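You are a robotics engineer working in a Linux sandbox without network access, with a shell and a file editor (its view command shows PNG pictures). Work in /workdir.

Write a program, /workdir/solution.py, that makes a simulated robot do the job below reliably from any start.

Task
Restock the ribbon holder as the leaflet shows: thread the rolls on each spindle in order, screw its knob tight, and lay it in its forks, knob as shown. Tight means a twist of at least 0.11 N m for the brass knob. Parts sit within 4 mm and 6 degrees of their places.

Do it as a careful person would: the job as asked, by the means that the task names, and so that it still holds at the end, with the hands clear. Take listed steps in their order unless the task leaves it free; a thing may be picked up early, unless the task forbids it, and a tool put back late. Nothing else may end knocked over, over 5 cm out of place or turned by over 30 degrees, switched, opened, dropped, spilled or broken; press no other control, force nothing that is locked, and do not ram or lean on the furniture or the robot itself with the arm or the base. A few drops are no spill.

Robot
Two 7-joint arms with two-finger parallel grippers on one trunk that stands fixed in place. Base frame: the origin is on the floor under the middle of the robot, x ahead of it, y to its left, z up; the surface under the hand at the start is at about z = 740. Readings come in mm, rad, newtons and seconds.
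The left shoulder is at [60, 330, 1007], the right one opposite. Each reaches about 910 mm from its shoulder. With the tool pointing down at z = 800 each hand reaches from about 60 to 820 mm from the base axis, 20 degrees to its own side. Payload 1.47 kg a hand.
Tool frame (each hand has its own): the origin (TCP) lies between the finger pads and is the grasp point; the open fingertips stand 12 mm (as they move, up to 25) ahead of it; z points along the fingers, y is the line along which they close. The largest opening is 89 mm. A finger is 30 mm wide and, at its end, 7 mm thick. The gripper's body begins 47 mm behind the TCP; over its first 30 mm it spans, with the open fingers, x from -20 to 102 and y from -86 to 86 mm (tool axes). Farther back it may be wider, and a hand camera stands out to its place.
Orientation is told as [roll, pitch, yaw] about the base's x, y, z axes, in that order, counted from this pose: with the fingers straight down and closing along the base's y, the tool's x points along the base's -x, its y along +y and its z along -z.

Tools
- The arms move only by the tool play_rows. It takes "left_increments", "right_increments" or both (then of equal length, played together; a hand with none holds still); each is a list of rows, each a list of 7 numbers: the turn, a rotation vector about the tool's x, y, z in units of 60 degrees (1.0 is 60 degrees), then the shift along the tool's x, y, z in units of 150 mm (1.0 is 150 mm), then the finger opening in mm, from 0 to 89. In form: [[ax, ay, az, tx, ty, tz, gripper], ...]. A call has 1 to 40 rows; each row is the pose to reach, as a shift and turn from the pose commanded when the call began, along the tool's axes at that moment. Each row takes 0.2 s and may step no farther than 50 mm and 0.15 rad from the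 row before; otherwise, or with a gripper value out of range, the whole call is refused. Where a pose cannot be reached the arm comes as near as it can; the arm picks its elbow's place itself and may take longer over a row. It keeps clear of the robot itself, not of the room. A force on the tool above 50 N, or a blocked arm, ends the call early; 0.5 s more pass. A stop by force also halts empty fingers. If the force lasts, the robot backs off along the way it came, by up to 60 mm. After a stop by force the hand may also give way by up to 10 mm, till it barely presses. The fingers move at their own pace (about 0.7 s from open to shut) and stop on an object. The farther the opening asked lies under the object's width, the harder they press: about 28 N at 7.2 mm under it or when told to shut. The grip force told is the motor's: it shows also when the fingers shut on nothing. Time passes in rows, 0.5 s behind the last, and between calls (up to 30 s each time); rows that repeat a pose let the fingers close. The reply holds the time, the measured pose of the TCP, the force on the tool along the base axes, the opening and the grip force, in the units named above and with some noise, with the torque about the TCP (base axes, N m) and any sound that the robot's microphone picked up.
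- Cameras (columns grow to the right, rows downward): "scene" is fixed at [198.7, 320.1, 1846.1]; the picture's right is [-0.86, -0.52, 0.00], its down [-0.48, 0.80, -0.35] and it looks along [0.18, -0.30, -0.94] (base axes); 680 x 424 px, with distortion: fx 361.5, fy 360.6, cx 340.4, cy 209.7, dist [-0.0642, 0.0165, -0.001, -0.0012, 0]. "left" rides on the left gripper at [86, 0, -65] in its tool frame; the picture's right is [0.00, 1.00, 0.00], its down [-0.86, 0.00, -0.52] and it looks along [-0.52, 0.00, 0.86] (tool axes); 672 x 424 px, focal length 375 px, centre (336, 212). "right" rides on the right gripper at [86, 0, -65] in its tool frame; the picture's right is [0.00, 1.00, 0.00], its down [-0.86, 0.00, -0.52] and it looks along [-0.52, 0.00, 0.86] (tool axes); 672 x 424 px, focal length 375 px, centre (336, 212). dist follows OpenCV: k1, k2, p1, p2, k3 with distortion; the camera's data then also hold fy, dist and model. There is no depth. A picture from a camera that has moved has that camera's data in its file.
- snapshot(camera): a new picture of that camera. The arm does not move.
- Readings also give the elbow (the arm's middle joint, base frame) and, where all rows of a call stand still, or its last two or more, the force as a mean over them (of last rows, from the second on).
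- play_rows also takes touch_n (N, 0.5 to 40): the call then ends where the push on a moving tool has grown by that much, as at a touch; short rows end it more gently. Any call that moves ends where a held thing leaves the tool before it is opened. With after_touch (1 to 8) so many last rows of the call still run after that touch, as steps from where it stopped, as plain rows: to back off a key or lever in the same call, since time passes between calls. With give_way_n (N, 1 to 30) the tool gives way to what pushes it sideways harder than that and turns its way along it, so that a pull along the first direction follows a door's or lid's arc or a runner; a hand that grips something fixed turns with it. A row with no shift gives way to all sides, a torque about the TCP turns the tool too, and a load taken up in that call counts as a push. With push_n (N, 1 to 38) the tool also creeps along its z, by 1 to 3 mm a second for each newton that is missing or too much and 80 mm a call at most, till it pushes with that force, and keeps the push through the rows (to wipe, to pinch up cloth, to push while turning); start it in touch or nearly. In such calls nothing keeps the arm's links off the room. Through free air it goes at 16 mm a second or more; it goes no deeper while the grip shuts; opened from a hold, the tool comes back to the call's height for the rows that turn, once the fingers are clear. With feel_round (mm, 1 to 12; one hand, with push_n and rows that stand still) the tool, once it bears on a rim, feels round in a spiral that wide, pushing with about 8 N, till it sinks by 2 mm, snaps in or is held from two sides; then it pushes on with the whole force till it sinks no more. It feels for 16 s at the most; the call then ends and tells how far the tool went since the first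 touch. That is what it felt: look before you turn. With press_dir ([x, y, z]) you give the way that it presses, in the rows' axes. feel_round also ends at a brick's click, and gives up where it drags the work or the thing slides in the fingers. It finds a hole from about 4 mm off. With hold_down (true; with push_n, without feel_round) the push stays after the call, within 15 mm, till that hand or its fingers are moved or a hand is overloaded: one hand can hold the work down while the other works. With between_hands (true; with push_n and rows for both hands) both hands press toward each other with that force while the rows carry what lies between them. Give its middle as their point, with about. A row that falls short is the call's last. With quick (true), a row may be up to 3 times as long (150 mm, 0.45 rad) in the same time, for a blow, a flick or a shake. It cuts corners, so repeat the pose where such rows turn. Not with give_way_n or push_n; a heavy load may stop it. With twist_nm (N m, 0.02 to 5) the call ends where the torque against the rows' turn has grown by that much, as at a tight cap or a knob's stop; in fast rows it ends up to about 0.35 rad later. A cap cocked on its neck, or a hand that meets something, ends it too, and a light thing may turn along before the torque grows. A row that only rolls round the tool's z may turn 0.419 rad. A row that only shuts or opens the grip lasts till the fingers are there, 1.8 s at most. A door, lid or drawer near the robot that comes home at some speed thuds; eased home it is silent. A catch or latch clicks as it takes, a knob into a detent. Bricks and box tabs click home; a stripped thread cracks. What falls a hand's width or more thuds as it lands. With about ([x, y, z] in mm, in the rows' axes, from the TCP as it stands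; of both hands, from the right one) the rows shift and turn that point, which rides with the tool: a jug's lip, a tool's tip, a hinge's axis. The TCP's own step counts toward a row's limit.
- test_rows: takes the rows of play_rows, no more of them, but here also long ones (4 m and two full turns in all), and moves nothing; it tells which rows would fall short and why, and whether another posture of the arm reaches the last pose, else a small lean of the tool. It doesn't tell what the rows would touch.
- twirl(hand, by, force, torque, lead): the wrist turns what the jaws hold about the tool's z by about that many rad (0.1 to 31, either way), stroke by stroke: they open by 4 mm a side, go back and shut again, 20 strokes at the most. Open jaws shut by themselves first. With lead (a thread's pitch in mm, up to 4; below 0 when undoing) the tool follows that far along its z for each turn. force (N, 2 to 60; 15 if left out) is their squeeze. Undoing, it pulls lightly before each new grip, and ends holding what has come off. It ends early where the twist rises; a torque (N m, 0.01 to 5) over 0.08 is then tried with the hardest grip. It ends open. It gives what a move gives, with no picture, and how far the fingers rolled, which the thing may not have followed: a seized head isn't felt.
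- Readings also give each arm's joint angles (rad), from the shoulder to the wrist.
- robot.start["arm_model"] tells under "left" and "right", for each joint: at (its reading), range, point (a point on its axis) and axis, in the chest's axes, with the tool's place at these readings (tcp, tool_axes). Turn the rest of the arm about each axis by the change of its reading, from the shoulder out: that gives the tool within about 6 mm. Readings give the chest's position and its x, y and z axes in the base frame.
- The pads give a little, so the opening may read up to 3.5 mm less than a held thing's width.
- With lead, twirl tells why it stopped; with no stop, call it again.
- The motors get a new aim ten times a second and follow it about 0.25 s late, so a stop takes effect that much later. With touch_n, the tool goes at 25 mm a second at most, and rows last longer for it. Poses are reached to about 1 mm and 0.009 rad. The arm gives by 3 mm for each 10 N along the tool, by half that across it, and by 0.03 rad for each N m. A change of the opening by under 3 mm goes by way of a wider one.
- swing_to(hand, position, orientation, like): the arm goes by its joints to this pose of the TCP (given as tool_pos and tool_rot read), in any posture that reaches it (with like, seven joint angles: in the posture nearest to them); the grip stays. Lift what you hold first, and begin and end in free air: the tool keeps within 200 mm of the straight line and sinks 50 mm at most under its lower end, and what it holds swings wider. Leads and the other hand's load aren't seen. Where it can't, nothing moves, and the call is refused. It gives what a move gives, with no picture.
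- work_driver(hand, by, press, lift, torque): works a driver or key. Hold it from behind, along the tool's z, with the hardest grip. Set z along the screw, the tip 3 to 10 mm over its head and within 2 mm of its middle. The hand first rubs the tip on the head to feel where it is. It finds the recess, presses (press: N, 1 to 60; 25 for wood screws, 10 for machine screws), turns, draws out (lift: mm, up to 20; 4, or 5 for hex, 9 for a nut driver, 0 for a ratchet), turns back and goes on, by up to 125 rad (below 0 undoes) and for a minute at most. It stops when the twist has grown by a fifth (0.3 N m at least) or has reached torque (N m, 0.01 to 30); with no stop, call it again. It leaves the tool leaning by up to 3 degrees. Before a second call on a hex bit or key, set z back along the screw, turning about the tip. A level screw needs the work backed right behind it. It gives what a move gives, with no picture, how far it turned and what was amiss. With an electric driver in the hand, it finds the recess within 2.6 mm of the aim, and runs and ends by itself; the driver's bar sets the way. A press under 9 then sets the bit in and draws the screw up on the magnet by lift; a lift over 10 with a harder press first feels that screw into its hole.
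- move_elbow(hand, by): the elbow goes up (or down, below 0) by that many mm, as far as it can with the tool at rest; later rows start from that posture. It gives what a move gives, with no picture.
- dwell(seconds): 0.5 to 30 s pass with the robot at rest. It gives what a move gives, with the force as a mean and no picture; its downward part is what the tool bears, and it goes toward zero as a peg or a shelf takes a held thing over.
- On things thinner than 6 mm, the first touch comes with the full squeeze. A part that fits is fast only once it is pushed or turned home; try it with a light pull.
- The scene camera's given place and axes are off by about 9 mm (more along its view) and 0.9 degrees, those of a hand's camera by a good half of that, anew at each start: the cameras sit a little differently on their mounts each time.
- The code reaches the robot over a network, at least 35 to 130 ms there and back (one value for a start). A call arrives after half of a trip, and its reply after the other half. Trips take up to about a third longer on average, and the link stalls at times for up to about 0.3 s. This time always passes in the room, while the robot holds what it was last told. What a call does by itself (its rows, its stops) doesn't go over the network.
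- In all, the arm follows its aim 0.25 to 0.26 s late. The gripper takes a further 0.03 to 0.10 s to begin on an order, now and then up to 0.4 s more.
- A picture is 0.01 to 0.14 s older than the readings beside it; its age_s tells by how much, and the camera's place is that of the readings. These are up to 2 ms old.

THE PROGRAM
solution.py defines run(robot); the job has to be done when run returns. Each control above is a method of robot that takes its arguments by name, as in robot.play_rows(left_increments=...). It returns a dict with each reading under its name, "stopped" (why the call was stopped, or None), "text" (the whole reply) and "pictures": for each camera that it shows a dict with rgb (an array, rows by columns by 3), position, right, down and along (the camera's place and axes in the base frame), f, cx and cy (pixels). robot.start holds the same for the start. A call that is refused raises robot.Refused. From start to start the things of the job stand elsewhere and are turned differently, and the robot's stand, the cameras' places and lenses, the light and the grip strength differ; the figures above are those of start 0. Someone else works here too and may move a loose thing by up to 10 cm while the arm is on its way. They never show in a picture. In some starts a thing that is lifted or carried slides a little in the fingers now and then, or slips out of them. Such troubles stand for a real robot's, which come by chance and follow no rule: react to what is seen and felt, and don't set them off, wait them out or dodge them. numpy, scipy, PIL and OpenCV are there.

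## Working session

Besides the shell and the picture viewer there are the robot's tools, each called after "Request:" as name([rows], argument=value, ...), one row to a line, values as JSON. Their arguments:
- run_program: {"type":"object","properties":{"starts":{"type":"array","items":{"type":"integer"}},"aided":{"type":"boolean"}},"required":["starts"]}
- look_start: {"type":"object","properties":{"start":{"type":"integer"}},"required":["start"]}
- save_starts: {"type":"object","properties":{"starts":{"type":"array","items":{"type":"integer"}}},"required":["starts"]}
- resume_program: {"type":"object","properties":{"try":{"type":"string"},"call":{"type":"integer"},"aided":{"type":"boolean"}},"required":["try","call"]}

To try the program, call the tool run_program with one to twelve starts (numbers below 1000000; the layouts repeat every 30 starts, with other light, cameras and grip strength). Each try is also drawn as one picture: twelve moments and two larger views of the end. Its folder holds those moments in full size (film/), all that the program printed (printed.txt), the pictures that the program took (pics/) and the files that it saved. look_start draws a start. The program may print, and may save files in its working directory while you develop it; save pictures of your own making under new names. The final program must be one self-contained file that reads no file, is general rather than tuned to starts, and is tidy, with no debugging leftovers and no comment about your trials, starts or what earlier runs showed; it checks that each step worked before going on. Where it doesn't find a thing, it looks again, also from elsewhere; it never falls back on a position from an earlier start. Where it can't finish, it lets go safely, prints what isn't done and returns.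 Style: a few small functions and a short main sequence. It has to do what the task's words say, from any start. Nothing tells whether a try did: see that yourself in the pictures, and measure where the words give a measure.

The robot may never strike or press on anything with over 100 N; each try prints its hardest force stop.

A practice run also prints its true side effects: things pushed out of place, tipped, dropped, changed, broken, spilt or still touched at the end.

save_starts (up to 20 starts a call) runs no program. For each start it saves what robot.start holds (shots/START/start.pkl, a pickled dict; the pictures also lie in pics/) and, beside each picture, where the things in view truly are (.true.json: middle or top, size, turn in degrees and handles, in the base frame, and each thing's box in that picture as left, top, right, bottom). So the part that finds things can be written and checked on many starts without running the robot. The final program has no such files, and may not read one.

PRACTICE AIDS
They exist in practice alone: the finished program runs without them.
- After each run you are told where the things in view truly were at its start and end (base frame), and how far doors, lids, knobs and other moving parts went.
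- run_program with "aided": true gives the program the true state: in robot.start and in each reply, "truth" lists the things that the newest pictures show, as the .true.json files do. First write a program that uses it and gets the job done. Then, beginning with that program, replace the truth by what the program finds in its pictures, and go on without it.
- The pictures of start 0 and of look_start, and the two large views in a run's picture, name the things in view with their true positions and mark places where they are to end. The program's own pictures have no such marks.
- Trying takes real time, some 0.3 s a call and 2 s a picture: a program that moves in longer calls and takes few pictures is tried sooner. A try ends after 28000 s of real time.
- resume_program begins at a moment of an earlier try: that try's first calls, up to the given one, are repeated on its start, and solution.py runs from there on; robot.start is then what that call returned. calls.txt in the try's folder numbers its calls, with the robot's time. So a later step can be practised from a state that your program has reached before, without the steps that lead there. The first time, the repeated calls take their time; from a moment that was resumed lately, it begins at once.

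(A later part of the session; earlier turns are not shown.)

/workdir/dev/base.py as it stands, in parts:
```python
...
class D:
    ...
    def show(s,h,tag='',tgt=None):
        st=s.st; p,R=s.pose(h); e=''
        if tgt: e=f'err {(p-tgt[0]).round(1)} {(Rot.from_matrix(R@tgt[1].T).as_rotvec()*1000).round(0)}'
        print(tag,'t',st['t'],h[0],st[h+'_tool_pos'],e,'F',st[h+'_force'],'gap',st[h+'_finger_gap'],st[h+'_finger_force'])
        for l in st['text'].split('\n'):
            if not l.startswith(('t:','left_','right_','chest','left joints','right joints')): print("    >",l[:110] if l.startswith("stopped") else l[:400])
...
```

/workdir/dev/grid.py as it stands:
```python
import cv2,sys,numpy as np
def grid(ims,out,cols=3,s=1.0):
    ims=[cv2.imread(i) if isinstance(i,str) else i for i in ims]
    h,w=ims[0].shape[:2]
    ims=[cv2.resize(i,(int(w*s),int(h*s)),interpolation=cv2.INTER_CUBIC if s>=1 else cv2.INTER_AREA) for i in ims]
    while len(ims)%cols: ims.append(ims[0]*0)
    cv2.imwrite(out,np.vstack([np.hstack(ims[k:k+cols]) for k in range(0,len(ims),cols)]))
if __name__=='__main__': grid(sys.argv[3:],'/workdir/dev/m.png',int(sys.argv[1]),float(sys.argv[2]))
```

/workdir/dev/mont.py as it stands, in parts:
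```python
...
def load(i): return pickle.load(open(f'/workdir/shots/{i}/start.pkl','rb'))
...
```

Request:
run_program(starts=[2,4,11,13,15,24,26,29,30,31,33,35], aided=true)

```text
start 2: the program ran to its end; ended at 43 s after 19 calls; force stops 0; side effects: none; picture: runs/015_start2/film.png
truly, at the start (base frame, mm): silver spindle middle [679.0, 425.0, 831.0], turned 24.0 degrees; narrow ribbon roll middle [577.0, 355.0, 750.0], turned -41.0 degrees; narrow ribbon roll middle [693.0, 513.0, 750.0], turned 121.0 degrees; narrow ribbon roll middle [538.0, 487.0, 750.0], turned 6.0 degrees; narrow ribbon roll middle [433.0, 269.0, 750.0], turned -94.0 degrees; narrow ribbon roll middle [545.0, 585.0, 750.0], turned -58.0 degrees; narrow ribbon roll middle [448.0, 583.0, 750.0], turned -112.0 degrees; narrow ribbon roll middle [410.0, 356.0, 750.0], turned 70.0 degrees; silver spindle middle [420.0, 176.0, 831.0], turned 143.0 degrees; wide ribbon roll middle [485.0, -61.0, 754.0], turned 123.0 degrees; wide ribbon roll middle [570.0, -61.0, 754.0], turned -90.0 degrees; wide ribbon roll middle [677.0, -74.0, 754.0], turned 69.0 degrees; wide ribbon roll middle [547.0, -290.0, 754.0], turned 125.0 degrees; wide ribbon roll middle [441.0, -184.0, 754.0], turned 50.0 degrees; brass knob middle [676.0, 304.0, 756.0], turned 66.0 degrees; brass knob middle [401.0, -50.0, 756.0], turned 155.0 degrees
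truly, at the end (base frame, mm): silver spindle middle [679.0, 425.0, 831.0], turned 24.0 degrees; narrow ribbon roll middle [577.0, 355.0, 750.0], turned -41.0 degrees; narrow ribbon roll middle [693.0, 513.0, 750.0], turned 121.0 degrees; narrow ribbon roll middle [538.0, 487.0, 750.0], turned 6.0 degrees; narrow ribbon roll middle [433.0, 269.0, 750.0], turned -94.0 degrees; narrow ribbon roll middle [545.0, 585.0, 750.0], turned -58.0 degrees; narrow ribbon roll middle [448.0, 583.0, 750.0], turned -112.0 degrees; narrow ribbon roll middle [410.0, 356.0, 750.0], turned 70.0 degrees; silver spindle middle [420.0, 176.0, 831.0], turned 143.0 degrees; wide ribbon roll middle [485.0, -61.0, 754.0], turned 123.0 degrees; wide ribbon roll middle [570.0, -61.0, 754.0], turned -90.0 degrees; wide ribbon roll middle [677.0, -74.0, 754.0], turned 69.0 degrees; wide ribbon roll middle [547.0, -290.0, 754.0], turned 125.0 degrees; wide ribbon roll middle [441.0, -184.0, 754.0], turned 50.0 degrees; brass knob middle [676.0, 304.0, 756.0], turned 66.0 degrees; brass knob middle [401.0, -50.0, 756.0], turned 155.0 degrees
[np.float64(-1.0), np.float64(1.0)]
park right [-0.56 -0.46 -0.39  2.06 -0.16  1.52 -0.02] None
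left 11.9 [-0.2 -0.7  0.2] [-0.42 -0.57  0.21  2.23 -0.16  1.12  0.7 ] None
left 14.6 [-1.5  1.9 -1.1] [-0.23 -0.11  0.11  2.16 -0.11  0.3   0.16] None
left 17.1 [-0.2 -2.7  0.8] [ 0.12 -0.12  0.19  2.15  0.36  0.45 -0.48] None
left 20.4 [-1.7 -0.8 -1. ] [ 0.21 -0.3  -0.07  2.02  0.42  1.36 -1.5 ] None
park left [-0.64 -0.45 -0.33  2.06 -0.14  1.5  -0.05] None
right 29.3 [ 0.1 -1.  -0.4] [-0.39 -0.56  0.18  2.23 -0.18  1.13  0.71] None
right 32.1 [-1.2  1.4 -0.9] [-0.2  -0.11  0.09  2.16 -0.13  0.31  0.18] None
right 34.4 [-1.9  0.2  1.1] [ 0.15 -0.13  0.16  2.16  0.35  0.44 -0.47] None
right 37.7 [-1.5  0.7  0.1] [ 0.25 -0.3  -0.09  2.02  0.41  1.36 -1.49] None
park right [-0.58 -0.45 -0.37  2.06 -0.16  1.51 -0.03] None
real 49.98221135139465

start 4: the program ran to its end; ended at 40 s after 19 calls; force stops 0; side effects: none; picture: runs/015_start4/film.png
truly, at the start (base frame, mm): silver spindle middle [694.0, 263.0, 831.0], turned 86.0 degrees; narrow ribbon roll middle [875.0, 429.0, 750.0], turned 165.0 degrees; narrow ribbon roll middle [594.0, 323.0, 750.0], turned -140.0 degrees; narrow ribbon roll middle [763.0, 286.0, 750.0], turned -2.0 degrees; narrow ribbon roll middle [572.0, 484.0, 750.0], turned 43.0 degrees; narrow ribbon roll middle [782.0, 400.0, 750.0], turned 42.0 degrees; narrow ribbon roll middle [519.0, 91.0, 750.0], turned 180.0 degrees; narrow ribbon roll middle [681.0, 353.0, 750.0], turned 63.0 degrees; silver spindle middle [582.0, -251.0, 831.0], turned 20.0 degrees; wide ribbon roll middle [668.0, -354.0, 754.0], turned 142.0 degrees; wide ribbon roll middle [754.0, -226.0, 754.0], turned 96.0 degrees; wide ribbon roll middle [701.0, -145.0, 754.0], turned -8.0 degrees; wide ribbon roll middle [618.0, -125.0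, 754.0], turned -11.0 degrees; wide ribbon roll middle [514.0, -67.0, 754.0], turned 109.0 degrees; brass knob middle [669.0, 202.0, 756.0], turned -157.0 degrees; brass knob middle [668.0, 91.0, 756.0], turned 66.0 degrees
truly, at the end (base frame, mm): silver spindle middle [694.0, 263.0, 831.0], turned 86.0 degrees; narrow ribbon roll middle [875.0, 429.0, 750.0], turned 165.0 degrees; narrow ribbon roll middle [594.0, 323.0, 750.0], turned -140.0 degrees; narrow ribbon roll middle [763.0, 286.0, 750.0], turned -2.0 degrees; narrow ribbon roll middle [572.0, 484.0, 750.0], turned 43.0 degrees; narrow ribbon roll middle [782.0, 400.0, 750.0], turned 42.0 degrees; narrow ribbon roll middle [519.0, 91.0, 750.0], turned 180.0 degrees; narrow ribbon roll middle [681.0, 353.0, 750.0], turned 63.0 degrees; silver spindle middle [582.0, -251.0, 831.0], turned 20.0 degrees; wide ribbon roll middle [668.0, -354.0, 754.0], turned 142.0 degrees; wide ribbon roll middle [754.0, -226.0, 754.0], turned 96.0 degrees; wide ribbon roll middle [701.0, -145.0, 754.0], turned -8.0 degrees; wide ribbon roll middle [618.0, -125.0, 754.0], turned -11.0 degrees; wide ribbon roll middle [514.0, -67.0, 754.0], turned 109.0 degrees; brass knob middle [669.0, 202.0, 756.0], turned -157.0 degrees; brass knob middle [668.0, 91.0, 756.0], turned 66.0 degrees
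[np.float64(-1.0), np.float64(1.0)]
park right [-0.5  -0.47 -0.43  2.06 -0.19  1.51  0.  ] None
left 10.0 [ 0.  -0.2 -0.4] [-0.24 -0.56  0.08  2.23 -0.26  1.14  0.78] None
left 12.6 [-0.1  0.4 -0.5] [-0.05 -0.1  -0.06  2.15 -0.16  0.31  0.2 ] None
left 14.8 [ 0.2  0.1 -0.6] [ 0.29 -0.12  0.02  2.15  0.32  0.44 -0.45] None
left 18.1 [-0.2  0.2  0.1] [ 0.38 -0.3  -0.21  2.02  0.38  1.35 -1.46] None
park left [-0.49 -0.47 -0.44  2.06 -0.19  1.52  0.  ] None
right 26.9 [-0.2  0.2 -0.4] [-0.33 -0.56  0.15  2.23 -0.21  1.13  0.74] None
right 29.5 [0.9 0.3 0.5] [-0.14 -0.1   0.03  2.15 -0.14  0.31  0.18] None
right 31.8 [-1.2  0.7 -0.5] [ 0.21 -0.12  0.11  2.16  0.35  0.44 -0.47] None
right 35.0 [-0.1  0.2  0.2] [ 0.3  -0.3  -0.14  2.02  0.4   1.35 -1.48] None
park right [-0.55 -0.46 -0.4   2.07 -0.17  1.5  -0.02] None
real 40.20205783843994

start 11: the program ran to its end; ended at 45 s after 19 calls; force stops 0; side effects: none; picture: runs/015_start11/film.png
truly, at the start (base frame, mm): silver spindle middle [663.0, -147.0, 831.0], turned 62.0 degrees; narrow ribbon roll middle [600.0, 326.0, 750.0], turned 11.0 degrees; narrow ribbon roll middle [497.0, 244.0, 750.0], turned -54.0 degrees; narrow ribbon roll middle [483.0, 453.0, 750.0], turned -167.0 degrees; narrow ribbon roll middle [594.0, 233.0, 750.0], turned 105.0 degrees; narrow ribbon roll middle [805.0, 204.0, 750.0], turned -88.0 degrees; narrow ribbon roll middle [418.0, 81.0, 750.0], turned -26.0 degrees; narrow ribbon roll middle [686.0, 239.0, 750.0], turned -2.0 degrees; silver spindle middle [520.0, -35.0, 835.0], turned -90.0 degrees; wide ribbon roll middle [568.0, -278.0, 754.0], turned -89.0 degrees; wide ribbon roll middle [450.0, -141.0, 754.0], turned -94.0 degrees; wide ribbon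 roll middle [516.0, -368.0, 754.0], turned -22.0 degrees; wide ribbon roll middle [423.0, -47.0, 754.0], turned 22.0 degrees; wide ribbon roll middle [575.0, -156.0, 754.0], turned -83.0 degrees; brass knob middle [580.0, -53.0, 756.0], turned -66.0 degrees; brass knob middle [384.0, -136.0, 756.0], turned -100.0 degrees
truly, at the end (base frame, mm): silver spindle middle [663.0, -147.0, 831.0], turned 62.0 degrees; narrow ribbon roll middle [600.0, 326.0, 750.0], turned 11.0 degrees; narrow ribbon roll middle [497.0, 244.0, 750.0], turned -54.0 degrees; narrow ribbon roll middle [483.0, 453.0, 750.0], turned -167.0 degrees; narrow ribbon roll middle [594.0, 233.0, 750.0], turned 105.0 degrees; narrow ribbon roll middle [805.0, 204.0, 750.0], turned -88.0 degrees; narrow ribbon roll middle [418.0, 81.0, 750.0], turned -26.0 degrees; narrow ribbon roll middle [686.0, 239.0, 750.0], turned -2.0 degrees; silver spindle middle [520.0, -35.0, 835.0], turned -90.0 degrees; wide ribbon roll middle [568.0, -278.0, 754.0], turned -89.0 degrees; wide ribbon roll middle [450.0, -141.0, 754.0], turned -94.0 degrees; wide ribbon roll middle [516.0, -368.0, 754.0], turned -22.0 degrees; wide ribbon roll middle [423.0, -47.0, 754.0], turned 22.0 degrees; wide ribbon roll middle [575.0, -156.0, 754.0], turned -83.0 degrees; brass knob middle [580.0, -53.0, 756.0], turned -66.0 degrees; brass knob middle [384.0, -136.0, 756.0], turned -100.0 degrees
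[np.float64(-1.0), np.float64(1.0)]
park right [-0.24 -0.54 -0.6   2.05 -0.29  1.54  0.11] None
left 13.9 [-0.2 -0.6 -0.2] [-0.04 -0.56 -0.06  2.22 -0.36  1.17  0.86] None
left 16.6 [-0.5 -0.6 -0.3] [ 0.15 -0.11 -0.26  2.15 -0.23  0.32  0.24] None
left 19.0 [ 3.1 -1.4 -1.8] [ 0.49 -0.11 -0.17  2.15  0.28  0.43 -0.43] None
left 22.3 [ 0.2 -0.1  0.8] [ 0.65 -0.33 -0.43  2.02  0.3   1.32 -1.4 ] None
park left [-0.3  -0.51 -0.57  2.05 -0.27  1.54  0.07] None
right 31.3 [-0.1  0.7  1.5] [-0.12 -0.55 -0.01  2.22 -0.32  1.17  0.83] None
right 34.0 [-0.8  1.4 -0.5] [ 0.08 -0.11 -0.18  2.15 -0.21  0.32  0.23] None
right 36.4 [ 0.5 -1.5  1.1] [ 0.41 -0.12 -0.1   2.16  0.29  0.44 -0.43] None
right 39.7 [0.4 0.3 0.3] [ 0.57 -0.32 -0.37  2.03  0.33  1.32 -1.42] None
park right [-0.34 -0.51 -0.54  2.06 -0.25  1.53  0.06] None
real 45.18089509010315

start 13: the program ran to its end; ended at 44 s after 19 calls; force stops 0; side effects: none; picture: runs/015_start13/film.png
truly, at the start (base frame, mm): silver spindle middle [484.0, 178.0, 831.0], turned 168.0 degrees; narrow ribbon roll middle [583.0, 483.0, 750.0], turned 142.0 degrees; narrow ribbon roll middle [710.0, 400.0, 750.0], turned -95.0 degrees; narrow ribbon roll middle [717.0, 240.0, 750.0], turned 178.0 degrees; narrow ribbon roll middle [510.0, 370.0, 750.0], turned -31.0 degrees; narrow ribbon roll middle [687.0, 312.0, 750.0], turned 0.0 degrees; narrow ribbon roll middle [578.0, 243.0, 750.0], turned -165.0 degrees; narrow ribbon roll middle [471.0, 90.0, 750.0], turned 52.0 degrees; silver spindle middle [570.0, 15.0, 835.0], turned -90.0 degrees; wide ribbon roll middle [708.0, -172.0, 754.0], turned 43.0 degrees; wide ribbon roll middle [483.0, -162.0, 754.0], turned 4.0 degrees; wide ribbon roll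 middle [726.0, -278.0, 754.0], turned -95.0 degrees; wide ribbon roll middle [591.0, -295.0, 754.0], turned 36.0 degrees; wide ribbon roll middle [583.0, -112.0, 754.0], turned 22.0 degrees; brass knob middle [792.0, 299.0, 756.0], turned -143.0 degrees; brass knob middle [477.0, -67.0, 756.0], turned 24.0 degrees
truly, at the end (base frame, mm): silver spindle middle [484.0, 178.0, 831.0], turned 168.0 degrees; narrow ribbon roll middle [583.0, 483.0, 750.0], turned 142.0 degrees; narrow ribbon roll middle [710.0, 400.0, 750.0], turned -95.0 degrees; narrow ribbon roll middle [717.0, 240.0, 750.0], turned 178.0 degrees; narrow ribbon roll middle [510.0, 370.0, 750.0], turned -31.0 degrees; narrow ribbon roll middle [687.0, 312.0, 750.0], turned 0.0 degrees; narrow ribbon roll middle [578.0, 243.0, 750.0], turned -165.0 degrees; narrow ribbon roll middle [471.0, 90.0, 750.0], turned 52.0 degrees; silver spindle middle [570.0, 15.0, 835.0], turned -90.0 degrees; wide ribbon roll middle [708.0, -172.0, 754.0], turned 43.0 degrees; wide ribbon roll middle [483.0, -162.0, 754.0], turned 4.0 degrees; wide ribbon roll middle [726.0, -278.0, 754.0], turned -95.0 degrees; wide ribbon roll middle [591.0, -295.0, 754.0], turned 36.0 degrees; wide ribbon roll middle [583.0, -112.0, 754.0], turned 22.0 degrees; brass knob middle [792.0, 299.0, 756.0], turned -143.0 degrees; brass knob middle [477.0, -67.0, 756.0], turned 24.0 degrees
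[np.float64(-1.0), np.float64(1.0)]
park right [-0.38 -0.5  -0.52  2.06 -0.23  1.52  0.04] None
left 13.8 [-0.7 -0.   0.6] [ 0.28 -0.58 -0.29  2.2  -0.52  1.25  0.99] None
left 16.4 [ 0.3 -2.2  1.4] [ 0.55 -0.13 -0.65  2.14 -0.35  0.34  0.33] None
left 18.8 [ 0.4 -0.3  2.5] [ 0.98 -0.16 -0.64  2.16  0.11  0.43 -0.3 ] None
left 22.0 [-1.   0.4 -0.6] [ 1.16 -0.48 -0.8   2.05  0.06  1.27 -1.2 ] None
park left [-0.01 -0.62 -0.73  2.03 -0.4   1.6   0.22] None
right 30.8 [-0.9  0.1 -1.6] [-0.23 -0.56  0.07  2.23 -0.26  1.14  0.78] None
right 33.4 [-0.4  0.5 -2.3] [-0.05 -0.1  -0.06  2.15 -0.16  0.31  0.2 ] None
right 35.6 [ 0.4 -0.6  0.7] [ 0.29 -0.12  0.03  2.15  0.32  0.44 -0.45] None
right 38.8 [-1.  -1.4  0.4] [ 0.38 -0.3  -0.21  2.03  0.38  1.35 -1.47] None
park right [-0.46 -0.49 -0.46  2.07 -0.21  1.52  0.01] None
real 46.51815462112427

start 15: the program ran to its end; ended at 45 s after 19 calls; force stops 0; side effects: none; picture: runs/015_start15/film.png
truly, at the start (base frame, mm): silver spindle middle [551.0, 209.0, 831.0], turned -164.0 degrees; narrow ribbon roll middle [631.0, 225.0, 750.0], turned -105.0 degrees; narrow ribbon roll middle [460.0, 435.0, 750.0], turned -99.0 degrees; narrow ribbon roll middle [539.0, 369.0, 750.0], turned 82.0 degrees; narrow ribbon roll middle [620.0, 465.0, 750.0], turned 165.0 degrees; narrow ribbon roll middle [746.0, 446.0, 750.0], turned 148.0 degrees; narrow ribbon roll middle [721.0, 286.0, 750.0], turned 38.0 degrees; narrow ribbon roll middle [458.0, 130.0, 750.0], turned -178.0 degrees; silver spindle middle [536.0, -174.0, 753.0], turned 164.0 degrees; wide ribbon roll middle [473.0, -136.0, 754.0], turned 101.0 degrees; wide ribbon roll middle [528.0, -319.0, 754.0], turned 178.0 degrees; wide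 ribbon roll middle [818.0, -89.0, 754.0], turned -147.0 degrees; wide ribbon roll middle [590.0, -153.0, 754.0], turned 93.0 degrees; wide ribbon roll middle [716.0, -191.0, 754.0], turned 117.0 degrees; brass knob middle [819.0, 307.0, 756.0], turned -60.0 degrees; brass knob middle [681.0, -277.0, 756.0], turned -108.0 degrees
truly, at the end (base frame, mm): silver spindle middle [551.0, 209.0, 831.0], turned -164.0 degrees; narrow ribbon roll middle [631.0, 225.0, 750.0], turned -105.0 degrees; narrow ribbon roll middle [460.0, 435.0, 750.0], turned -99.0 degrees; narrow ribbon roll middle [539.0, 369.0, 750.0], turned 82.0 degrees; narrow ribbon roll middle [620.0, 465.0, 750.0], turned 165.0 degrees; narrow ribbon roll middle [746.0, 446.0, 750.0], turned 148.0 degrees; narrow ribbon roll middle [721.0, 286.0, 750.0], turned 38.0 degrees; narrow ribbon roll middle [458.0, 130.0, 750.0], turned -178.0 degrees; silver spindle middle [536.0, -174.0, 753.0], turned 164.0 degrees; wide ribbon roll middle [473.0, -136.0, 754.0], turned 101.0 degrees; wide ribbon roll middle [528.0, -319.0, 754.0], turned 178.0 degrees; wide ribbon roll middle [818.0, -89.0, 754.0], turned -147.0 degrees; wide ribbon roll middle [590.0, -153.0, 754.0], turned 93.0 degrees; wide ribbon roll middle [716.0, -191.0, 754.0], turned 117.0 degrees; brass knob middle [819.0, 307.0, 756.0], turned -60.0 degrees; brass knob middle [681.0, -277.0, 756.0], turned -108.0 degrees
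[np.float64(-1.0), np.float64(1.0)]
park right [-0.28 -0.53 -0.57  2.06 -0.28  1.54  0.09] None
left 13.8 [ 0.  -0.5  0.3] [ 0.57 -0.64 -0.47  2.19 -0.66  1.33  1.11] None
left 16.6 [ 1.5 -1.1 -0.3] [ 0.98 -0.2  -1.06  2.12 -0.57  0.37  0.49] None
left 18.9 [-1.3 -1.9 -0.1] [ 1.51 -0.31 -1.14  2.16 -0.32  0.44  0.01] None
left 22.2 [ 0.  -0.4 -0.2] [ 1.61 -0.83 -1.    2.03 -0.35  1.34 -0.85] None
park left [ 0.27 -0.82 -0.84  2.02 -0.58  1.71  0.4 ] None
right 31.1 [ 0.  -0.6  0.4] [-0.13 -0.55  0.    2.22 -0.32  1.16  0.82] None
right 33.9 [-1.8  1.8  0.9] [ 0.06 -0.11 -0.17  2.16 -0.19  0.32  0.22] None
right 36.2 [-0.6  1.1 -1.8] [ 0.4  -0.12 -0.08  2.17  0.3   0.42 -0.44] None
right 39.5 [-1.   0.3 -1.1] [ 0.54 -0.32 -0.34  2.04  0.33  1.32 -1.42] None
park right [-0.36 -0.51 -0.53  2.06 -0.24  1.53  0.05] None
real 46.83189821243286

start 24: the program ran to its end; ended at 42 s after 19 calls; force stops 0; side effects: none; picture: runs/015_start24/film.png
truly, at the start (base frame, mm): silver spindle middle [708.0, 456.0, 831.0], turned -91.0 degrees; narrow ribbon roll middle [795.0, 565.0, 750.0], turned 129.0 degrees; narrow ribbon roll middle [421.0, 483.0, 750.0], turned 121.0 degrees; narrow ribbon roll middle [522.0, 518.0, 750.0], turned 89.0 degrees; narrow ribbon roll middle [413.0, 362.0, 750.0], turned 167.0 degrees; narrow ribbon roll middle [494.0, 396.0, 750.0], turned 164.0 degrees; narrow ribbon roll middle [590.0, 321.0, 750.0], turned 171.0 degrees; narrow ribbon roll middle [600.0, 557.0, 750.0], turned 64.0 degrees; silver spindle middle [782.0, -7.0, 831.0], turned -121.0 degrees; wide ribbon roll middle [406.0, 128.0, 754.0], turned -64.0 degrees; wide ribbon roll middle [819.0, -113.0, 754.0], turned -168.0 degrees; wide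 ribbon roll middle [411.0, -14.0, 754.0], turned 3.0 degrees; wide ribbon roll middle [511.0, -14.0, 754.0], turned -123.0 degrees; wide ribbon roll middle [610.0, -68.0, 754.0], turned 117.0 degrees; brass knob middle [746.0, 384.0, 756.0], turned 98.0 degrees; brass knob middle [502.0, -114.0, 756.0], turned -177.0 degrees
truly, at the end (base frame, mm): silver spindle middle [708.0, 456.0, 831.0], turned -91.0 degrees; narrow ribbon roll middle [795.0, 565.0, 750.0], turned 129.0 degrees; narrow ribbon roll middle [421.0, 483.0, 750.0], turned 121.0 degrees; narrow ribbon roll middle [522.0, 518.0, 750.0], turned 89.0 degrees; narrow ribbon roll middle [413.0, 362.0, 750.0], turned 167.0 degrees; narrow ribbon roll middle [494.0, 396.0, 750.0], turned 164.0 degrees; narrow ribbon roll middle [590.0, 321.0, 750.0], turned 171.0 degrees; narrow ribbon roll middle [600.0, 557.0, 750.0], turned 64.0 degrees; silver spindle middle [782.0, -7.0, 831.0], turned -121.0 degrees; wide ribbon roll middle [406.0, 128.0, 754.0], turned -64.0 degrees; wide ribbon roll middle [819.0, -113.0, 754.0], turned -168.0 degrees; wide ribbon roll middle [411.0, -14.0, 754.0], turned 3.0 degrees; wide ribbon roll middle [511.0, -14.0, 754.0], turned -123.0 degrees; wide ribbon roll middle [610.0, -68.0, 754.0], turned 117.0 degrees; brass knob middle [746.0, 384.0, 756.0], turned 98.0 degrees; brass knob middle [502.0, -114.0, 756.0], turned -177.0 degrees
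[np.float64(-1.0), np.float64(1.0)]
park right [-0.38 -0.5  -0.51  2.06 -0.24  1.53  0.05] None
left 11.4 [-0.1 -0.5  0.8] [-0.14 -0.55  0.01  2.22 -0.31  1.16  0.82] None
left 14.1 [-0.2  0.1  0.9] [ 0.05 -0.11 -0.16  2.15 -0.19  0.31  0.21] None
left 16.4 [-1.2 -2.1 -0.2] [ 0.39 -0.12 -0.06  2.16  0.29  0.44 -0.43] None
left 19.7 [ 0.4 -0.8  0.5] [ 0.53 -0.31 -0.33  2.02  0.34  1.33 -1.43] None
park left [-0.4  -0.49 -0.5   2.06 -0.23  1.52  0.04] None
right 28.6 [-0.4  1.8 -0.5] [-0.23 -0.56  0.08  2.23 -0.26  1.14  0.78] None
right 31.3 [-0.5  0.4  1.5] [-0.04 -0.11 -0.07  2.15 -0.16  0.31  0.19] None
right 33.7 [-2.2  2.3 -0. ] [ 0.3  -0.13  0.03  2.16  0.32  0.44 -0.45] None
right 37.0 [0.1 0.9 0.7] [ 0.39 -0.3  -0.21  2.02  0.38  1.35 -1.46] None
park right [-0.49 -0.47 -0.44  2.06 -0.2   1.52  0.  ] None
real 48.54496932029724

start 26: the program ran to its end; ended at 44 s after 19 calls; force stops 0; side effects: none; picture: runs/015_start26/film.png
truly, at the start (base frame, mm): silver spindle middle [433.0, 208.0, 833.0], turned 40.0 degrees; narrow ribbon roll middle [335.0, 255.0, 750.0], turned 23.0 degrees; narrow ribbon roll middle [385.0, 539.0, 750.0], turned 141.0 degrees; narrow ribbon roll middle [646.0, 251.0, 750.0], turned 122.0 degrees; narrow ribbon roll middle [633.0, 374.0, 750.0], turned -123.0 degrees; narrow ribbon roll middle [629.0, 478.0, 750.0], turned -22.0 degrees; narrow ribbon roll middle [321.0, 7.0, 750.0], turned 76.0 degrees; narrow ribbon roll middle [392.0, 430.0, 750.0], turned -7.0 degrees; silver spindle middle [539.0, -111.0, 831.0], turned 178.0 degrees; wide ribbon roll middle [323.0, -209.0, 754.0], turned -166.0 degrees; wide ribbon roll middle [444.0, -151.0, 754.0], turned 169.0 degrees; wide ribbon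 roll middle [574.0, -286.0, 754.0], turned -117.0 degrees; wide ribbon roll middle [296.0, -106.0, 754.0], turned -12.0 degrees; wide ribbon roll middle [382.0, -376.0, 754.0], turned 54.0 degrees; brass knob middle [507.0, 278.0, 756.0], turned -32.0 degrees; brass knob middle [325.0, 109.0, 756.0], turned -118.0 degrees
truly, at the end (base frame, mm): silver spindle middle [433.0, 208.0, 833.0], turned 40.0 degrees; narrow ribbon roll middle [335.0, 255.0, 750.0], turned 23.0 degrees; narrow ribbon roll middle [385.0, 539.0, 750.0], turned 141.0 degrees; narrow ribbon roll middle [646.0, 251.0, 750.0], turned 122.0 degrees; narrow ribbon roll middle [633.0, 374.0, 750.0], turned -123.0 degrees; narrow ribbon roll middle [629.0, 478.0, 750.0], turned -22.0 degrees; narrow ribbon roll middle [321.0, 7.0, 750.0], turned 76.0 degrees; narrow ribbon roll middle [392.0, 430.0, 750.0], turned -7.0 degrees; silver spindle middle [539.0, -111.0, 831.0], turned 178.0 degrees; wide ribbon roll middle [323.0, -209.0, 754.0], turned -166.0 degrees; wide ribbon roll middle [444.0, -151.0, 754.0], turned 169.0 degrees; wide ribbon roll middle [574.0, -286.0, 754.0], turned -117.0 degrees; wide ribbon roll middle [296.0, -106.0, 754.0], turned -12.0 degrees; wide ribbon roll middle [382.0, -376.0, 754.0], turned 54.0 degrees; brass knob middle [507.0, 278.0, 756.0], turned -32.0 degrees; brass knob middle [325.0, 109.0, 756.0], turned -118.0 degrees
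[np.float64(-1.0), np.float64(1.0)]
park right [-0.54 -0.46 -0.41  2.05 -0.18  1.51 -0.02] None
left 13.8 [0.5 0.4 0.3] [ 0.08 -0.56 -0.16  2.21 -0.42  1.2   0.92] None
left 16.4 [-0.4  0.3 -0.9] [ 0.28 -0.11 -0.39  2.15 -0.26  0.32  0.26] None
left 18.6 [-0.8 -0.8 -0.9] [ 0.62 -0.13 -0.3   2.17  0.24  0.42 -0.39] None
left 21.8 [ 1.2 -0.2 -0.8] [ 0.81 -0.35 -0.56  2.03  0.24  1.3  -1.36] None
park left [-0.2  -0.56 -0.62  2.05 -0.31  1.55  0.13] None
right 30.6 [-1.4  1.1  0.5] [-0.37 -0.57  0.18  2.24 -0.19  1.13  0.72] None
right 33.2 [-0.6  0.7 -1. ] [-0.18 -0.1   0.06  2.16 -0.12  0.3   0.16] None
right 35.5 [ 1.3 -0.7  1. ] [ 0.17 -0.12  0.14  2.15  0.36  0.44 -0.48] None
right 38.7 [-0.6 -0.7  0.4] [ 0.26 -0.3  -0.11  2.02  0.41  1.36 -1.49] None
park right [-0.57 -0.46 -0.38  2.06 -0.16  1.5  -0.03] None
real 45.70457887649536

start 29: the program ran to its end; ended at 44 s after 19 calls; force stops 0; side effects: none; picture: runs/015_start29/film.png
truly, at the start (base frame, mm): silver spindle middle [459.0, 383.0, 831.0], turned 39.0 degrees; narrow ribbon roll middle [663.0, 539.0, 750.0], turned -1.0 degrees; narrow ribbon roll middle [453.0, 594.0, 750.0], turned -58.0 degrees; narrow ribbon roll middle [475.0, 300.0, 750.0], turned -133.0 degrees; narrow ribbon roll middle [358.0, 497.0, 750.0], turned -67.0 degrees; narrow ribbon roll middle [570.0, 491.0, 750.0], turned -52.0 degrees; narrow ribbon roll middle [443.0, 476.0, 750.0], turned -112.0 degrees; narrow ribbon roll middle [724.0, 389.0, 750.0], turned 167.0 degrees; silver spindle middle [607.0, 309.0, 831.0], turned 99.0 degrees; wide ribbon roll middle [379.0, -269.0, 754.0], turned -34.0 degrees; wide ribbon roll middle [508.0, -176.0, 754.0], turned 91.0 degrees; wide ribbon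 roll middle [635.0, -48.0, 754.0], turned -30.0 degrees; wide ribbon roll middle [480.0, -94.0, 754.0], turned 81.0 degrees; wide ribbon roll middle [525.0, -295.0, 754.0], turned 37.0 degrees; brass knob middle [362.0, 362.0, 756.0], turned 97.0 degrees; brass knob middle [375.0, 137.0, 756.0], turned 113.0 degrees
truly, at the end (base frame, mm): silver spindle middle [459.0, 383.0, 831.0], turned 39.0 degrees; narrow ribbon roll middle [663.0, 539.0, 750.0], turned -1.0 degrees; narrow ribbon roll middle [453.0, 594.0, 750.0], turned -58.0 degrees; narrow ribbon roll middle [475.0, 300.0, 750.0], turned -133.0 degrees; narrow ribbon roll middle [358.0, 497.0, 750.0], turned -67.0 degrees; narrow ribbon roll middle [570.0, 491.0, 750.0], turned -52.0 degrees; narrow ribbon roll middle [443.0, 476.0, 750.0], turned -112.0 degrees; narrow ribbon roll middle [724.0, 389.0, 750.0], turned 167.0 degrees; silver spindle middle [607.0, 309.0, 831.0], turned 99.0 degrees; wide ribbon roll middle [379.0, -269.0, 754.0], turned -34.0 degrees; wide ribbon roll middle [508.0, -176.0, 754.0], turned 91.0 degrees; wide ribbon roll middle [635.0, -48.0, 754.0], turned -30.0 degrees; wide ribbon roll middle [480.0, -94.0, 754.0], turned 81.0 degrees; wide ribbon roll middle [525.0, -295.0, 754.0], turned 37.0 degrees; brass knob middle [362.0, 362.0, 756.0], turned 97.0 degrees; brass knob middle [375.0, 137.0, 756.0], turned 113.0 degrees
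[np.float64(-1.0), np.float64(1.0)]
park right [-0.56 -0.46 -0.38  2.06 -0.17  1.5  -0.03] None
left 13.8 [ 0.4  1.2 -0.2] [ 0.03 -0.55 -0.12  2.21 -0.4   1.19  0.89] None
left 16.4 [-0.4 -0.  -0.3] [ 0.23 -0.11 -0.34  2.15 -0.25  0.32  0.26] None
left 18.6 [ 2.4  1.6 -1.3] [ 0.56 -0.12 -0.24  2.16  0.25  0.42 -0.41] None
left 21.9 [ 0.5 -0.7  0.9] [ 0.74 -0.34 -0.51  2.02  0.27  1.31 -1.37] None
park left [-0.23 -0.54 -0.61  2.05 -0.3   1.55  0.1 ] None
right 30.6 [1.1 0.4 0.7] [-0.39 -0.56  0.19  2.22 -0.18  1.13  0.71] None
right 33.3 [ 0.5 -2.6 -0.4] [-0.2  -0.1   0.08  2.15 -0.11  0.31  0.14] None
right 35.6 [-1.3 -1.6  1.8] [ 0.15 -0.13  0.16  2.16  0.36  0.45 -0.48] None
right 38.9 [-0.4  0.5 -0.8] [ 0.24 -0.3  -0.09  2.02  0.41  1.36 -1.49] None
park right [-0.58 -0.45 -0.37  2.06 -0.16  1.5  -0.04] None
real 49.78986597061157

start 30: the program ran to its end; ended at 44 s after 19 calls; force stops 0; side effects: none; picture: runs/015_start30/film.png
truly, at the start (base frame, mm): silver spindle middle [421.0, 174.0, 831.0], turned -72.0 degrees; narrow ribbon roll middle [409.0, 483.0, 750.0], turned -150.0 degrees; narrow ribbon roll middle [562.0, 467.0, 750.0], turned 133.0 degrees; narrow ribbon roll middle [349.0, 281.0, 750.0], turned -5.0 degrees; narrow ribbon roll middle [654.0, 210.0, 750.0], turned 17.0 degrees; narrow ribbon roll middle [313.0, 397.0, 750.0], turned 120.0 degrees; narrow ribbon roll middle [513.0, 248.0, 750.0], turned 142.0 degrees; narrow ribbon roll middle [442.0, 337.0, 750.0], turned -155.0 degrees; silver spindle middle [317.0, 51.0, 831.0], turned -171.0 degrees; wide ribbon roll middle [437.0, -389.0, 754.0], turned -125.0 degrees; wide ribbon roll middle [376.0, -279.0, 754.0], turned 11.0 degrees; wide ribbon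 roll middle [654.0, -141.0, 754.0], turned -142.0 degrees; wide ribbon roll middle [673.0, -291.0, 754.0], turned -149.0 degrees; wide ribbon roll middle [386.0, -164.0, 754.0], turned 8.0 degrees; brass knob middle [463.0, -140.0, 756.0], turned 121.0 degrees; brass knob middle [499.0, -291.0, 756.0], turned 2.0 degrees
truly, at the end (base frame, mm): silver spindle middle [421.0, 174.0, 831.0], turned -72.0 degrees; narrow ribbon roll middle [409.0, 483.0, 750.0], turned -150.0 degrees; narrow ribbon roll middle [562.0, 467.0, 750.0], turned 133.0 degrees; narrow ribbon roll middle [349.0, 281.0, 750.0], turned -5.0 degrees; narrow ribbon roll middle [654.0, 210.0, 750.0], turned 17.0 degrees; narrow ribbon roll middle [313.0, 397.0, 750.0], turned 120.0 degrees; narrow ribbon roll middle [513.0, 248.0, 750.0], turned 142.0 degrees; narrow ribbon roll middle [442.0, 337.0, 750.0], turned -155.0 degrees; silver spindle middle [317.0, 51.0, 831.0], turned -171.0 degrees; wide ribbon roll middle [437.0, -389.0, 754.0], turned -125.0 degrees; wide ribbon roll middle [376.0, -279.0, 754.0], turned 11.0 degrees; wide ribbon roll middle [654.0, -141.0, 754.0], turned -142.0 degrees; wide ribbon roll middle [673.0, -291.0, 754.0], turned -149.0 degrees; wide ribbon roll middle [386.0, -164.0, 754.0], turned 8.0 degrees; brass knob middle [463.0, -140.0, 756.0], turned 121.0 degrees; brass knob middle [499.0, -291.0, 756.0], turned 2.0 degrees
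[np.float64(-1.0), np.float64(1.0)]
park right [-0.08 -0.6  -0.7   2.04 -0.37  1.58  0.18] None
left 13.8 [-1.   0.5 -0.4] [-0.02 -0.56 -0.08  2.22 -0.38  1.18  0.87] None
left 16.4 [ 0.3  0.1 -1.4] [ 0.18 -0.11 -0.29  2.15 -0.22  0.31  0.23] None
left 18.6 [-0.6 -1.8 -0.2] [ 0.52 -0.12 -0.19  2.16  0.27  0.43 -0.41] None
left 21.8 [ 1.2 -0.1  0.1] [ 0.67 -0.33 -0.45  2.02  0.29  1.32 -1.39] None
park left [-0.29 -0.52 -0.57  2.06 -0.27  1.53  0.08] None
right 30.6 [-0.2  0.4  0.4] [ 0.04 -0.56 -0.13  2.22 -0.4   1.19  0.89] None
right 33.2 [-0.2 -1.8  1.3] [ 0.25 -0.11 -0.36  2.15 -0.23  0.32  0.23] None
right 35.5 [0.3 0.4 0.3] [ 0.58 -0.13 -0.26  2.16  0.25  0.43 -0.4 ] None
right 38.8 [-0.9  0.9 -0.1] [ 0.78 -0.35 -0.53  2.03  0.25  1.31 -1.36] None
park right [-0.22 -0.55 -0.62  2.05 -0.3   1.55  0.11] None
real 41.01589322090149

start 31: the program ran to its end; ended at 44 s after 19 calls; force stops 0; side effects: none; picture: runs/015_start31/film.png
truly, at the start (base frame, mm): silver spindle middle [528.0, -222.0, 831.0], turned 88.0 degrees; narrow ribbon roll middle [433.0, 311.0, 750.0], turned 118.0 degrees; narrow ribbon roll middle [536.0, 208.0, 750.0], turned -15.0 degrees; narrow ribbon roll middle [682.0, 199.0, 750.0], turned -27.0 degrees; narrow ribbon roll middle [432.0, 195.0, 750.0], turned 91.0 degrees; narrow ribbon roll middle [680.0, 318.0, 750.0], turned 56.0 degrees; narrow ribbon roll middle [406.0, 111.0, 750.0], turned 86.0 degrees; narrow ribbon roll middle [580.0, 304.0, 750.0], turned 176.0 degrees; silver spindle middle [488.0, -149.0, 831.0], turned 20.0 degrees; wide ribbon roll middle [495.0, -328.0, 754.0], turned 42.0 degrees; wide ribbon roll middle [647.0, -174.0, 754.0], turned 62.0 degrees; wide ribbon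 roll middle [403.0, -221.0, 754.0], turned 132.0 degrees; wide ribbon roll middle [361.0, -41.0, 754.0], turned 3.0 degrees; wide ribbon roll middle [664.0, -333.0, 754.0], turned -36.0 degrees; brass knob middle [338.0, 166.0, 756.0], turned 48.0 degrees; brass knob middle [422.0, -133.0, 756.0], turned 39.0 degrees
truly, at the end (base frame, mm): silver spindle middle [528.0, -222.0, 831.0], turned 88.0 degrees; narrow ribbon roll middle [433.0, 311.0, 750.0], turned 118.0 degrees; narrow ribbon roll middle [536.0, 208.0, 750.0], turned -15.0 degrees; narrow ribbon roll middle [682.0, 199.0, 750.0], turned -27.0 degrees; narrow ribbon roll middle [432.0, 195.0, 750.0], turned 91.0 degrees; narrow ribbon roll middle [680.0, 318.0, 750.0], turned 56.0 degrees; narrow ribbon roll middle [406.0, 111.0, 750.0], turned 86.0 degrees; narrow ribbon roll middle [580.0, 304.0, 750.0], turned 176.0 degrees; silver spindle middle [488.0, -149.0, 831.0], turned 20.0 degrees; wide ribbon roll middle [495.0, -328.0, 754.0], turned 42.0 degrees; wide ribbon roll middle [647.0, -174.0, 754.0], turned 62.0 degrees; wide ribbon roll middle [403.0, -221.0, 754.0], turned 132.0 degrees; wide ribbon roll middle [361.0, -41.0, 754.0], turned 3.0 degrees; wide ribbon roll middle [664.0, -333.0, 754.0], turned -36.0 degrees; brass knob middle [338.0, 166.0, 756.0], turned 48.0 degrees; brass knob middle [422.0, -133.0, 756.0], turned 39.0 degrees
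[np.float64(-1.0), np.float64(1.0)]
park right [-0.05 -0.61 -0.71  2.04 -0.38  1.59  0.2 ] None
left 13.8 [-0.4  0.1 -0.8] [-0.16 -0.55  0.02  2.23 -0.3   1.15  0.8 ] None
left 16.6 [ 0.2 -0.1 -0. ] [ 0.02 -0.1  -0.14  2.15 -0.19  0.31  0.22] None
left 18.9 [-0.  -1.7 -0.3] [ 0.36 -0.12 -0.04  2.15  0.3   0.44 -0.43] None
left 22.2 [-0.3 -0.3 -0.1] [ 0.45 -0.31 -0.27  2.03  0.36  1.34 -1.45] None
park left [-0.42 -0.48 -0.49  2.06 -0.22  1.52  0.02] None
right 31.0 [-0.9  0.6  0.2] [ 0.1  -0.56 -0.16  2.21 -0.43  1.21  0.92] None
right 33.7 [-1.5 -0.1  0.7] [ 0.3  -0.12 -0.41  2.15 -0.26  0.33  0.26] None
right 36.0 [ 1.   0.9 -0.9] [ 0.64 -0.12 -0.31  2.16  0.23  0.42 -0.39] None
right 39.2 [ 0.2  0.2 -0. ] [ 0.82 -0.36 -0.57  2.03  0.24  1.3  -1.35] None
park right [-0.2  -0.56 -0.63  2.05 -0.31  1.56  0.13] None
real 48.20256471633911

start 33: the program ran to its end; ended at 45 s after 19 calls; force stops 0; side effects: none; picture: runs/015_start33/film.png
truly, at the start (base frame, mm): silver spindle middle [801.0, -91.0, 831.0], turned 124.0 degrees; narrow ribbon roll middle [475.0, 154.0, 750.0], turned -78.0 degrees; narrow ribbon roll middle [492.0, 336.0, 750.0], turned -84.0 degrees; narrow ribbon roll middle [598.0, 321.0, 750.0], turned 102.0 degrees; narrow ribbon roll middle [480.0, 245.0, 750.0], turned -103.0 degrees; narrow ribbon roll middle [701.0, 338.0, 750.0], turned 60.0 degrees; narrow ribbon roll middle [649.0, 224.0, 750.0], turned -75.0 degrees; narrow ribbon roll middle [735.0, 439.0, 750.0], turned -84.0 degrees; silver spindle middle [439.0, -226.0, 831.0], turned -82.0 degrees; wide ribbon roll middle [665.0, -322.0, 754.0], turned -150.0 degrees; wide ribbon roll middle [476.0, -27.0, 754.0], turned 39.0 degrees; wide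 ribbon roll middle [524.0, -373.0, 754.0], turned -81.0 degrees; wide ribbon roll middle [537.0, -236.0, 754.0], turned 5.0 degrees; wide ribbon roll middle [734.0, -210.0, 754.0], turned 146.0 degrees; brass knob middle [588.0, 480.0, 756.0], turned -16.0 degrees; brass knob middle [577.0, -119.0, 756.0], turned -174.0 degrees
truly, at the end (base frame, mm): silver spindle middle [801.0, -91.0, 831.0], turned 124.0 degrees; narrow ribbon roll middle [475.0, 154.0, 750.0], turned -78.0 degrees; narrow ribbon roll middle [492.0, 336.0, 750.0], turned -84.0 degrees; narrow ribbon roll middle [598.0, 321.0, 750.0], turned 102.0 degrees; narrow ribbon roll middle [480.0, 245.0, 750.0], turned -103.0 degrees; narrow ribbon roll middle [701.0, 338.0, 750.0], turned 60.0 degrees; narrow ribbon roll middle [649.0, 224.0, 750.0], turned -75.0 degrees; narrow ribbon roll middle [735.0, 439.0, 750.0], turned -84.0 degrees; silver spindle middle [439.0, -226.0, 831.0], turned -82.0 degrees; wide ribbon roll middle [665.0, -322.0, 754.0], turned -150.0 degrees; wide ribbon roll middle [476.0, -27.0, 754.0], turned 39.0 degrees; wide ribbon roll middle [524.0, -373.0, 754.0], turned -81.0 degrees; wide ribbon roll middle [537.0, -236.0, 754.0], turned 5.0 degrees; wide ribbon roll middle [734.0, -210.0, 754.0], turned 146.0 degrees; brass knob middle [588.0, 480.0, 756.0], turned -16.0 degrees; brass knob middle [577.0, -119.0, 756.0], turned -174.0 degrees
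[np.float64(-1.0), np.float64(1.0)]
park right [-0.3  -0.52 -0.57  2.06 -0.27  1.54  0.08] None
left 13.9 [-0.6  0.2  0.2] [ 0.3  -0.58 -0.3   2.21 -0.53  1.25  1.  ] None
left 16.6 [ 0.2 -0.1 -0.9] [ 0.58 -0.13 -0.68  2.14 -0.35  0.33  0.33] None
left 19.0 [-1.2 -1.1  0.5] [ 1.01 -0.16 -0.68  2.17  0.09  0.42 -0.29] None
left 22.3 [-0.1  0.1  0.1] [ 1.2  -0.5  -0.83  2.04  0.04  1.27 -1.18] None
park left [ 0.   -0.65 -0.74  2.04 -0.41  1.61  0.23] None
right 31.3 [-0.6  1.  -0.4] [-0.14 -0.56  0.01  2.23 -0.31  1.16  0.82] None
right 34.0 [ 0.3 -0.7 -0.1] [ 0.05 -0.1  -0.17  2.15 -0.19  0.32  0.21] None
right 36.4 [-0.1  0.3  0.4] [ 0.39 -0.12 -0.07  2.16  0.29  0.44 -0.42] None
right 39.9 [0.3 0.1 0.5] [ 0.53 -0.31 -0.34  2.02  0.34  1.33 -1.42] None
park right [-0.39 -0.49 -0.51  2.06 -0.23  1.52  0.04] None
real 50.2358021736145

start 35: the program ran to its end; ended at 44 s after 19 calls; force stops 0; side effects: none; picture: runs/015_start35/film.png
truly, at the start (base frame, mm): silver spindle middle [505.0, 93.0, 831.0], turned -170.0 degrees; narrow ribbon roll middle [385.0, 14.0, 750.0], turned 73.0 degrees; narrow ribbon roll middle [391.0, 343.0, 750.0], turned 106.0 degrees; narrow ribbon roll middle [536.0, 274.0, 750.0], turned 128.0 degrees; narrow ribbon roll middle [508.0, 175.0, 750.0], turned -37.0 degrees; narrow ribbon roll middle [372.0, 218.0, 750.0], turned -147.0 degrees; narrow ribbon roll middle [367.0, 105.0, 750.0], turned 16.0 degrees; narrow ribbon roll middle [666.0, 277.0, 750.0], turned 180.0 degrees; silver spindle middle [377.0, -117.0, 831.0], turned 88.0 degrees; wide ribbon roll middle [414.0, -360.0, 754.0], turned 176.0 degrees; wide ribbon roll middle [461.0, -204.0, 754.0], turned -113.0 degrees; wide ribbon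 roll middle [673.0, -368.0, 754.0], turned -29.0 degrees; wide ribbon roll middle [625.0, -249.0, 754.0], turned 173.0 degrees; wide ribbon roll middle [513.0, -362.0, 754.0], turned 43.0 degrees; brass knob middle [642.0, 205.0, 756.0], turned -2.0 degrees; brass knob middle [529.0, -104.0, 756.0], turned 59.0 degrees
truly, at the end (base frame, mm): silver spindle middle [505.0, 93.0, 831.0], turned -170.0 degrees; narrow ribbon roll middle [385.0, 14.0, 750.0], turned 73.0 degrees; narrow ribbon roll middle [391.0, 343.0, 750.0], turned 106.0 degrees; narrow ribbon roll middle [536.0, 274.0, 750.0], turned 128.0 degrees; narrow ribbon roll middle [508.0, 175.0, 750.0], turned -37.0 degrees; narrow ribbon roll middle [372.0, 218.0, 750.0], turned -147.0 degrees; narrow ribbon roll middle [367.0, 105.0, 750.0], turned 16.0 degrees; narrow ribbon roll middle [666.0, 277.0, 750.0], turned 180.0 degrees; silver spindle middle [377.0, -117.0, 831.0], turned 88.0 degrees; wide ribbon roll middle [414.0, -360.0, 754.0], turned 176.0 degrees; wide ribbon roll middle [461.0, -204.0, 754.0], turned -113.0 degrees; wide ribbon roll middle [673.0, -368.0, 754.0], turned -29.0 degrees; wide ribbon roll middle [625.0, -249.0, 754.0], turned 173.0 degrees; wide ribbon roll middle [513.0, -362.0, 754.0], turned 43.0 degrees; brass knob middle [642.0, 205.0, 756.0], turned -2.0 degrees; brass knob middle [529.0, -104.0, 756.0], turned 59.0 degrees
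[np.float64(-1.0), np.float64(1.0)]
park right [-0.08 -0.6  -0.7   2.04 -0.37  1.58  0.18] None
left 13.8 [-0.3  0.7  0.5] [-0.05 -0.55 -0.06  2.22 -0.36  1.17  0.86] None
left 16.5 [-0.3 -0.1 -1.4] [ 0.18 -0.11 -0.28  2.15 -0.23  0.32  0.25] None
left 18.8 [-1.3 -0.4 -0.7] [ 0.52 -0.13 -0.2   2.16  0.27  0.43 -0.42] None
left 22.1 [ 0.9 -0.5  1.6] [ 0.67 -0.33 -0.45  2.02  0.3   1.32 -1.39] None
park left [-0.29 -0.52 -0.57  2.05 -0.27  1.54  0.08] None
right 30.9 [-0.6  0.7  0.4] [ 0.07 -0.56 -0.14  2.22 -0.42  1.2   0.91] None
right 33.5 [ 0.1 -1.4  2.1] [ 0.28 -0.11 -0.39  2.14 -0.26  0.32  0.26] None
right 35.9 [-0.5 -1.   1.9] [ 0.61 -0.13 -0.29  2.16  0.23  0.44 -0.39] None
right 39.1 [-0.9 -1.5  0.3] [ 0.8  -0.36 -0.55  2.04  0.24  1.3  -1.35] None
park right [-0.2  -0.55 -0.62  2.04 -0.3   1.56  0.12] None
real 42.64557242393494
```

```bash
cd /workdir; ls runs
```

```text
002_start1
004_start3
005_start3
006_start3
007_start3
008_start3
009_start3
010_start3
011_start3
012_start3
013_start13
014_start13
015_start11
015_start13
015_start15
015_start2
015_start24
015_start26
015_start29
015_start30
015_start31
015_start33
015_start35
015_start4
```

```bash
cd /workdir && cat > dev/show.py <<'EOF'
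import pickle,cv2,numpy as np,sys
sys.path.insert(0,'/workdir/dev')
from grid import grid
# show.py cols scale run:i,j,k run:...
ims=[]
for a in sys.argv[3:]:
    run,_,ids=a.partition(':'); S=pickle.load(open(f'/workdir/runs/{run}/shots.pkl','rb'))
    for i in ([int(k) for k in ids.split(',')] if ids else range(len(S))):
        im=S[i]['pic']['rgb'][:,:,::-1].copy(); cv2.putText(im,f'{run[4:]}:{i}',(4,18),0,.6,(0,255,255),2); ims.append(im)
grid(ims,'/workdir/dev/m.png',int(sys.argv[1]),float(sys.argv[2]))
EOF
python3 dev/show.py 3 .9 015_start15 015_start26:3
```

```text
(no output)
```

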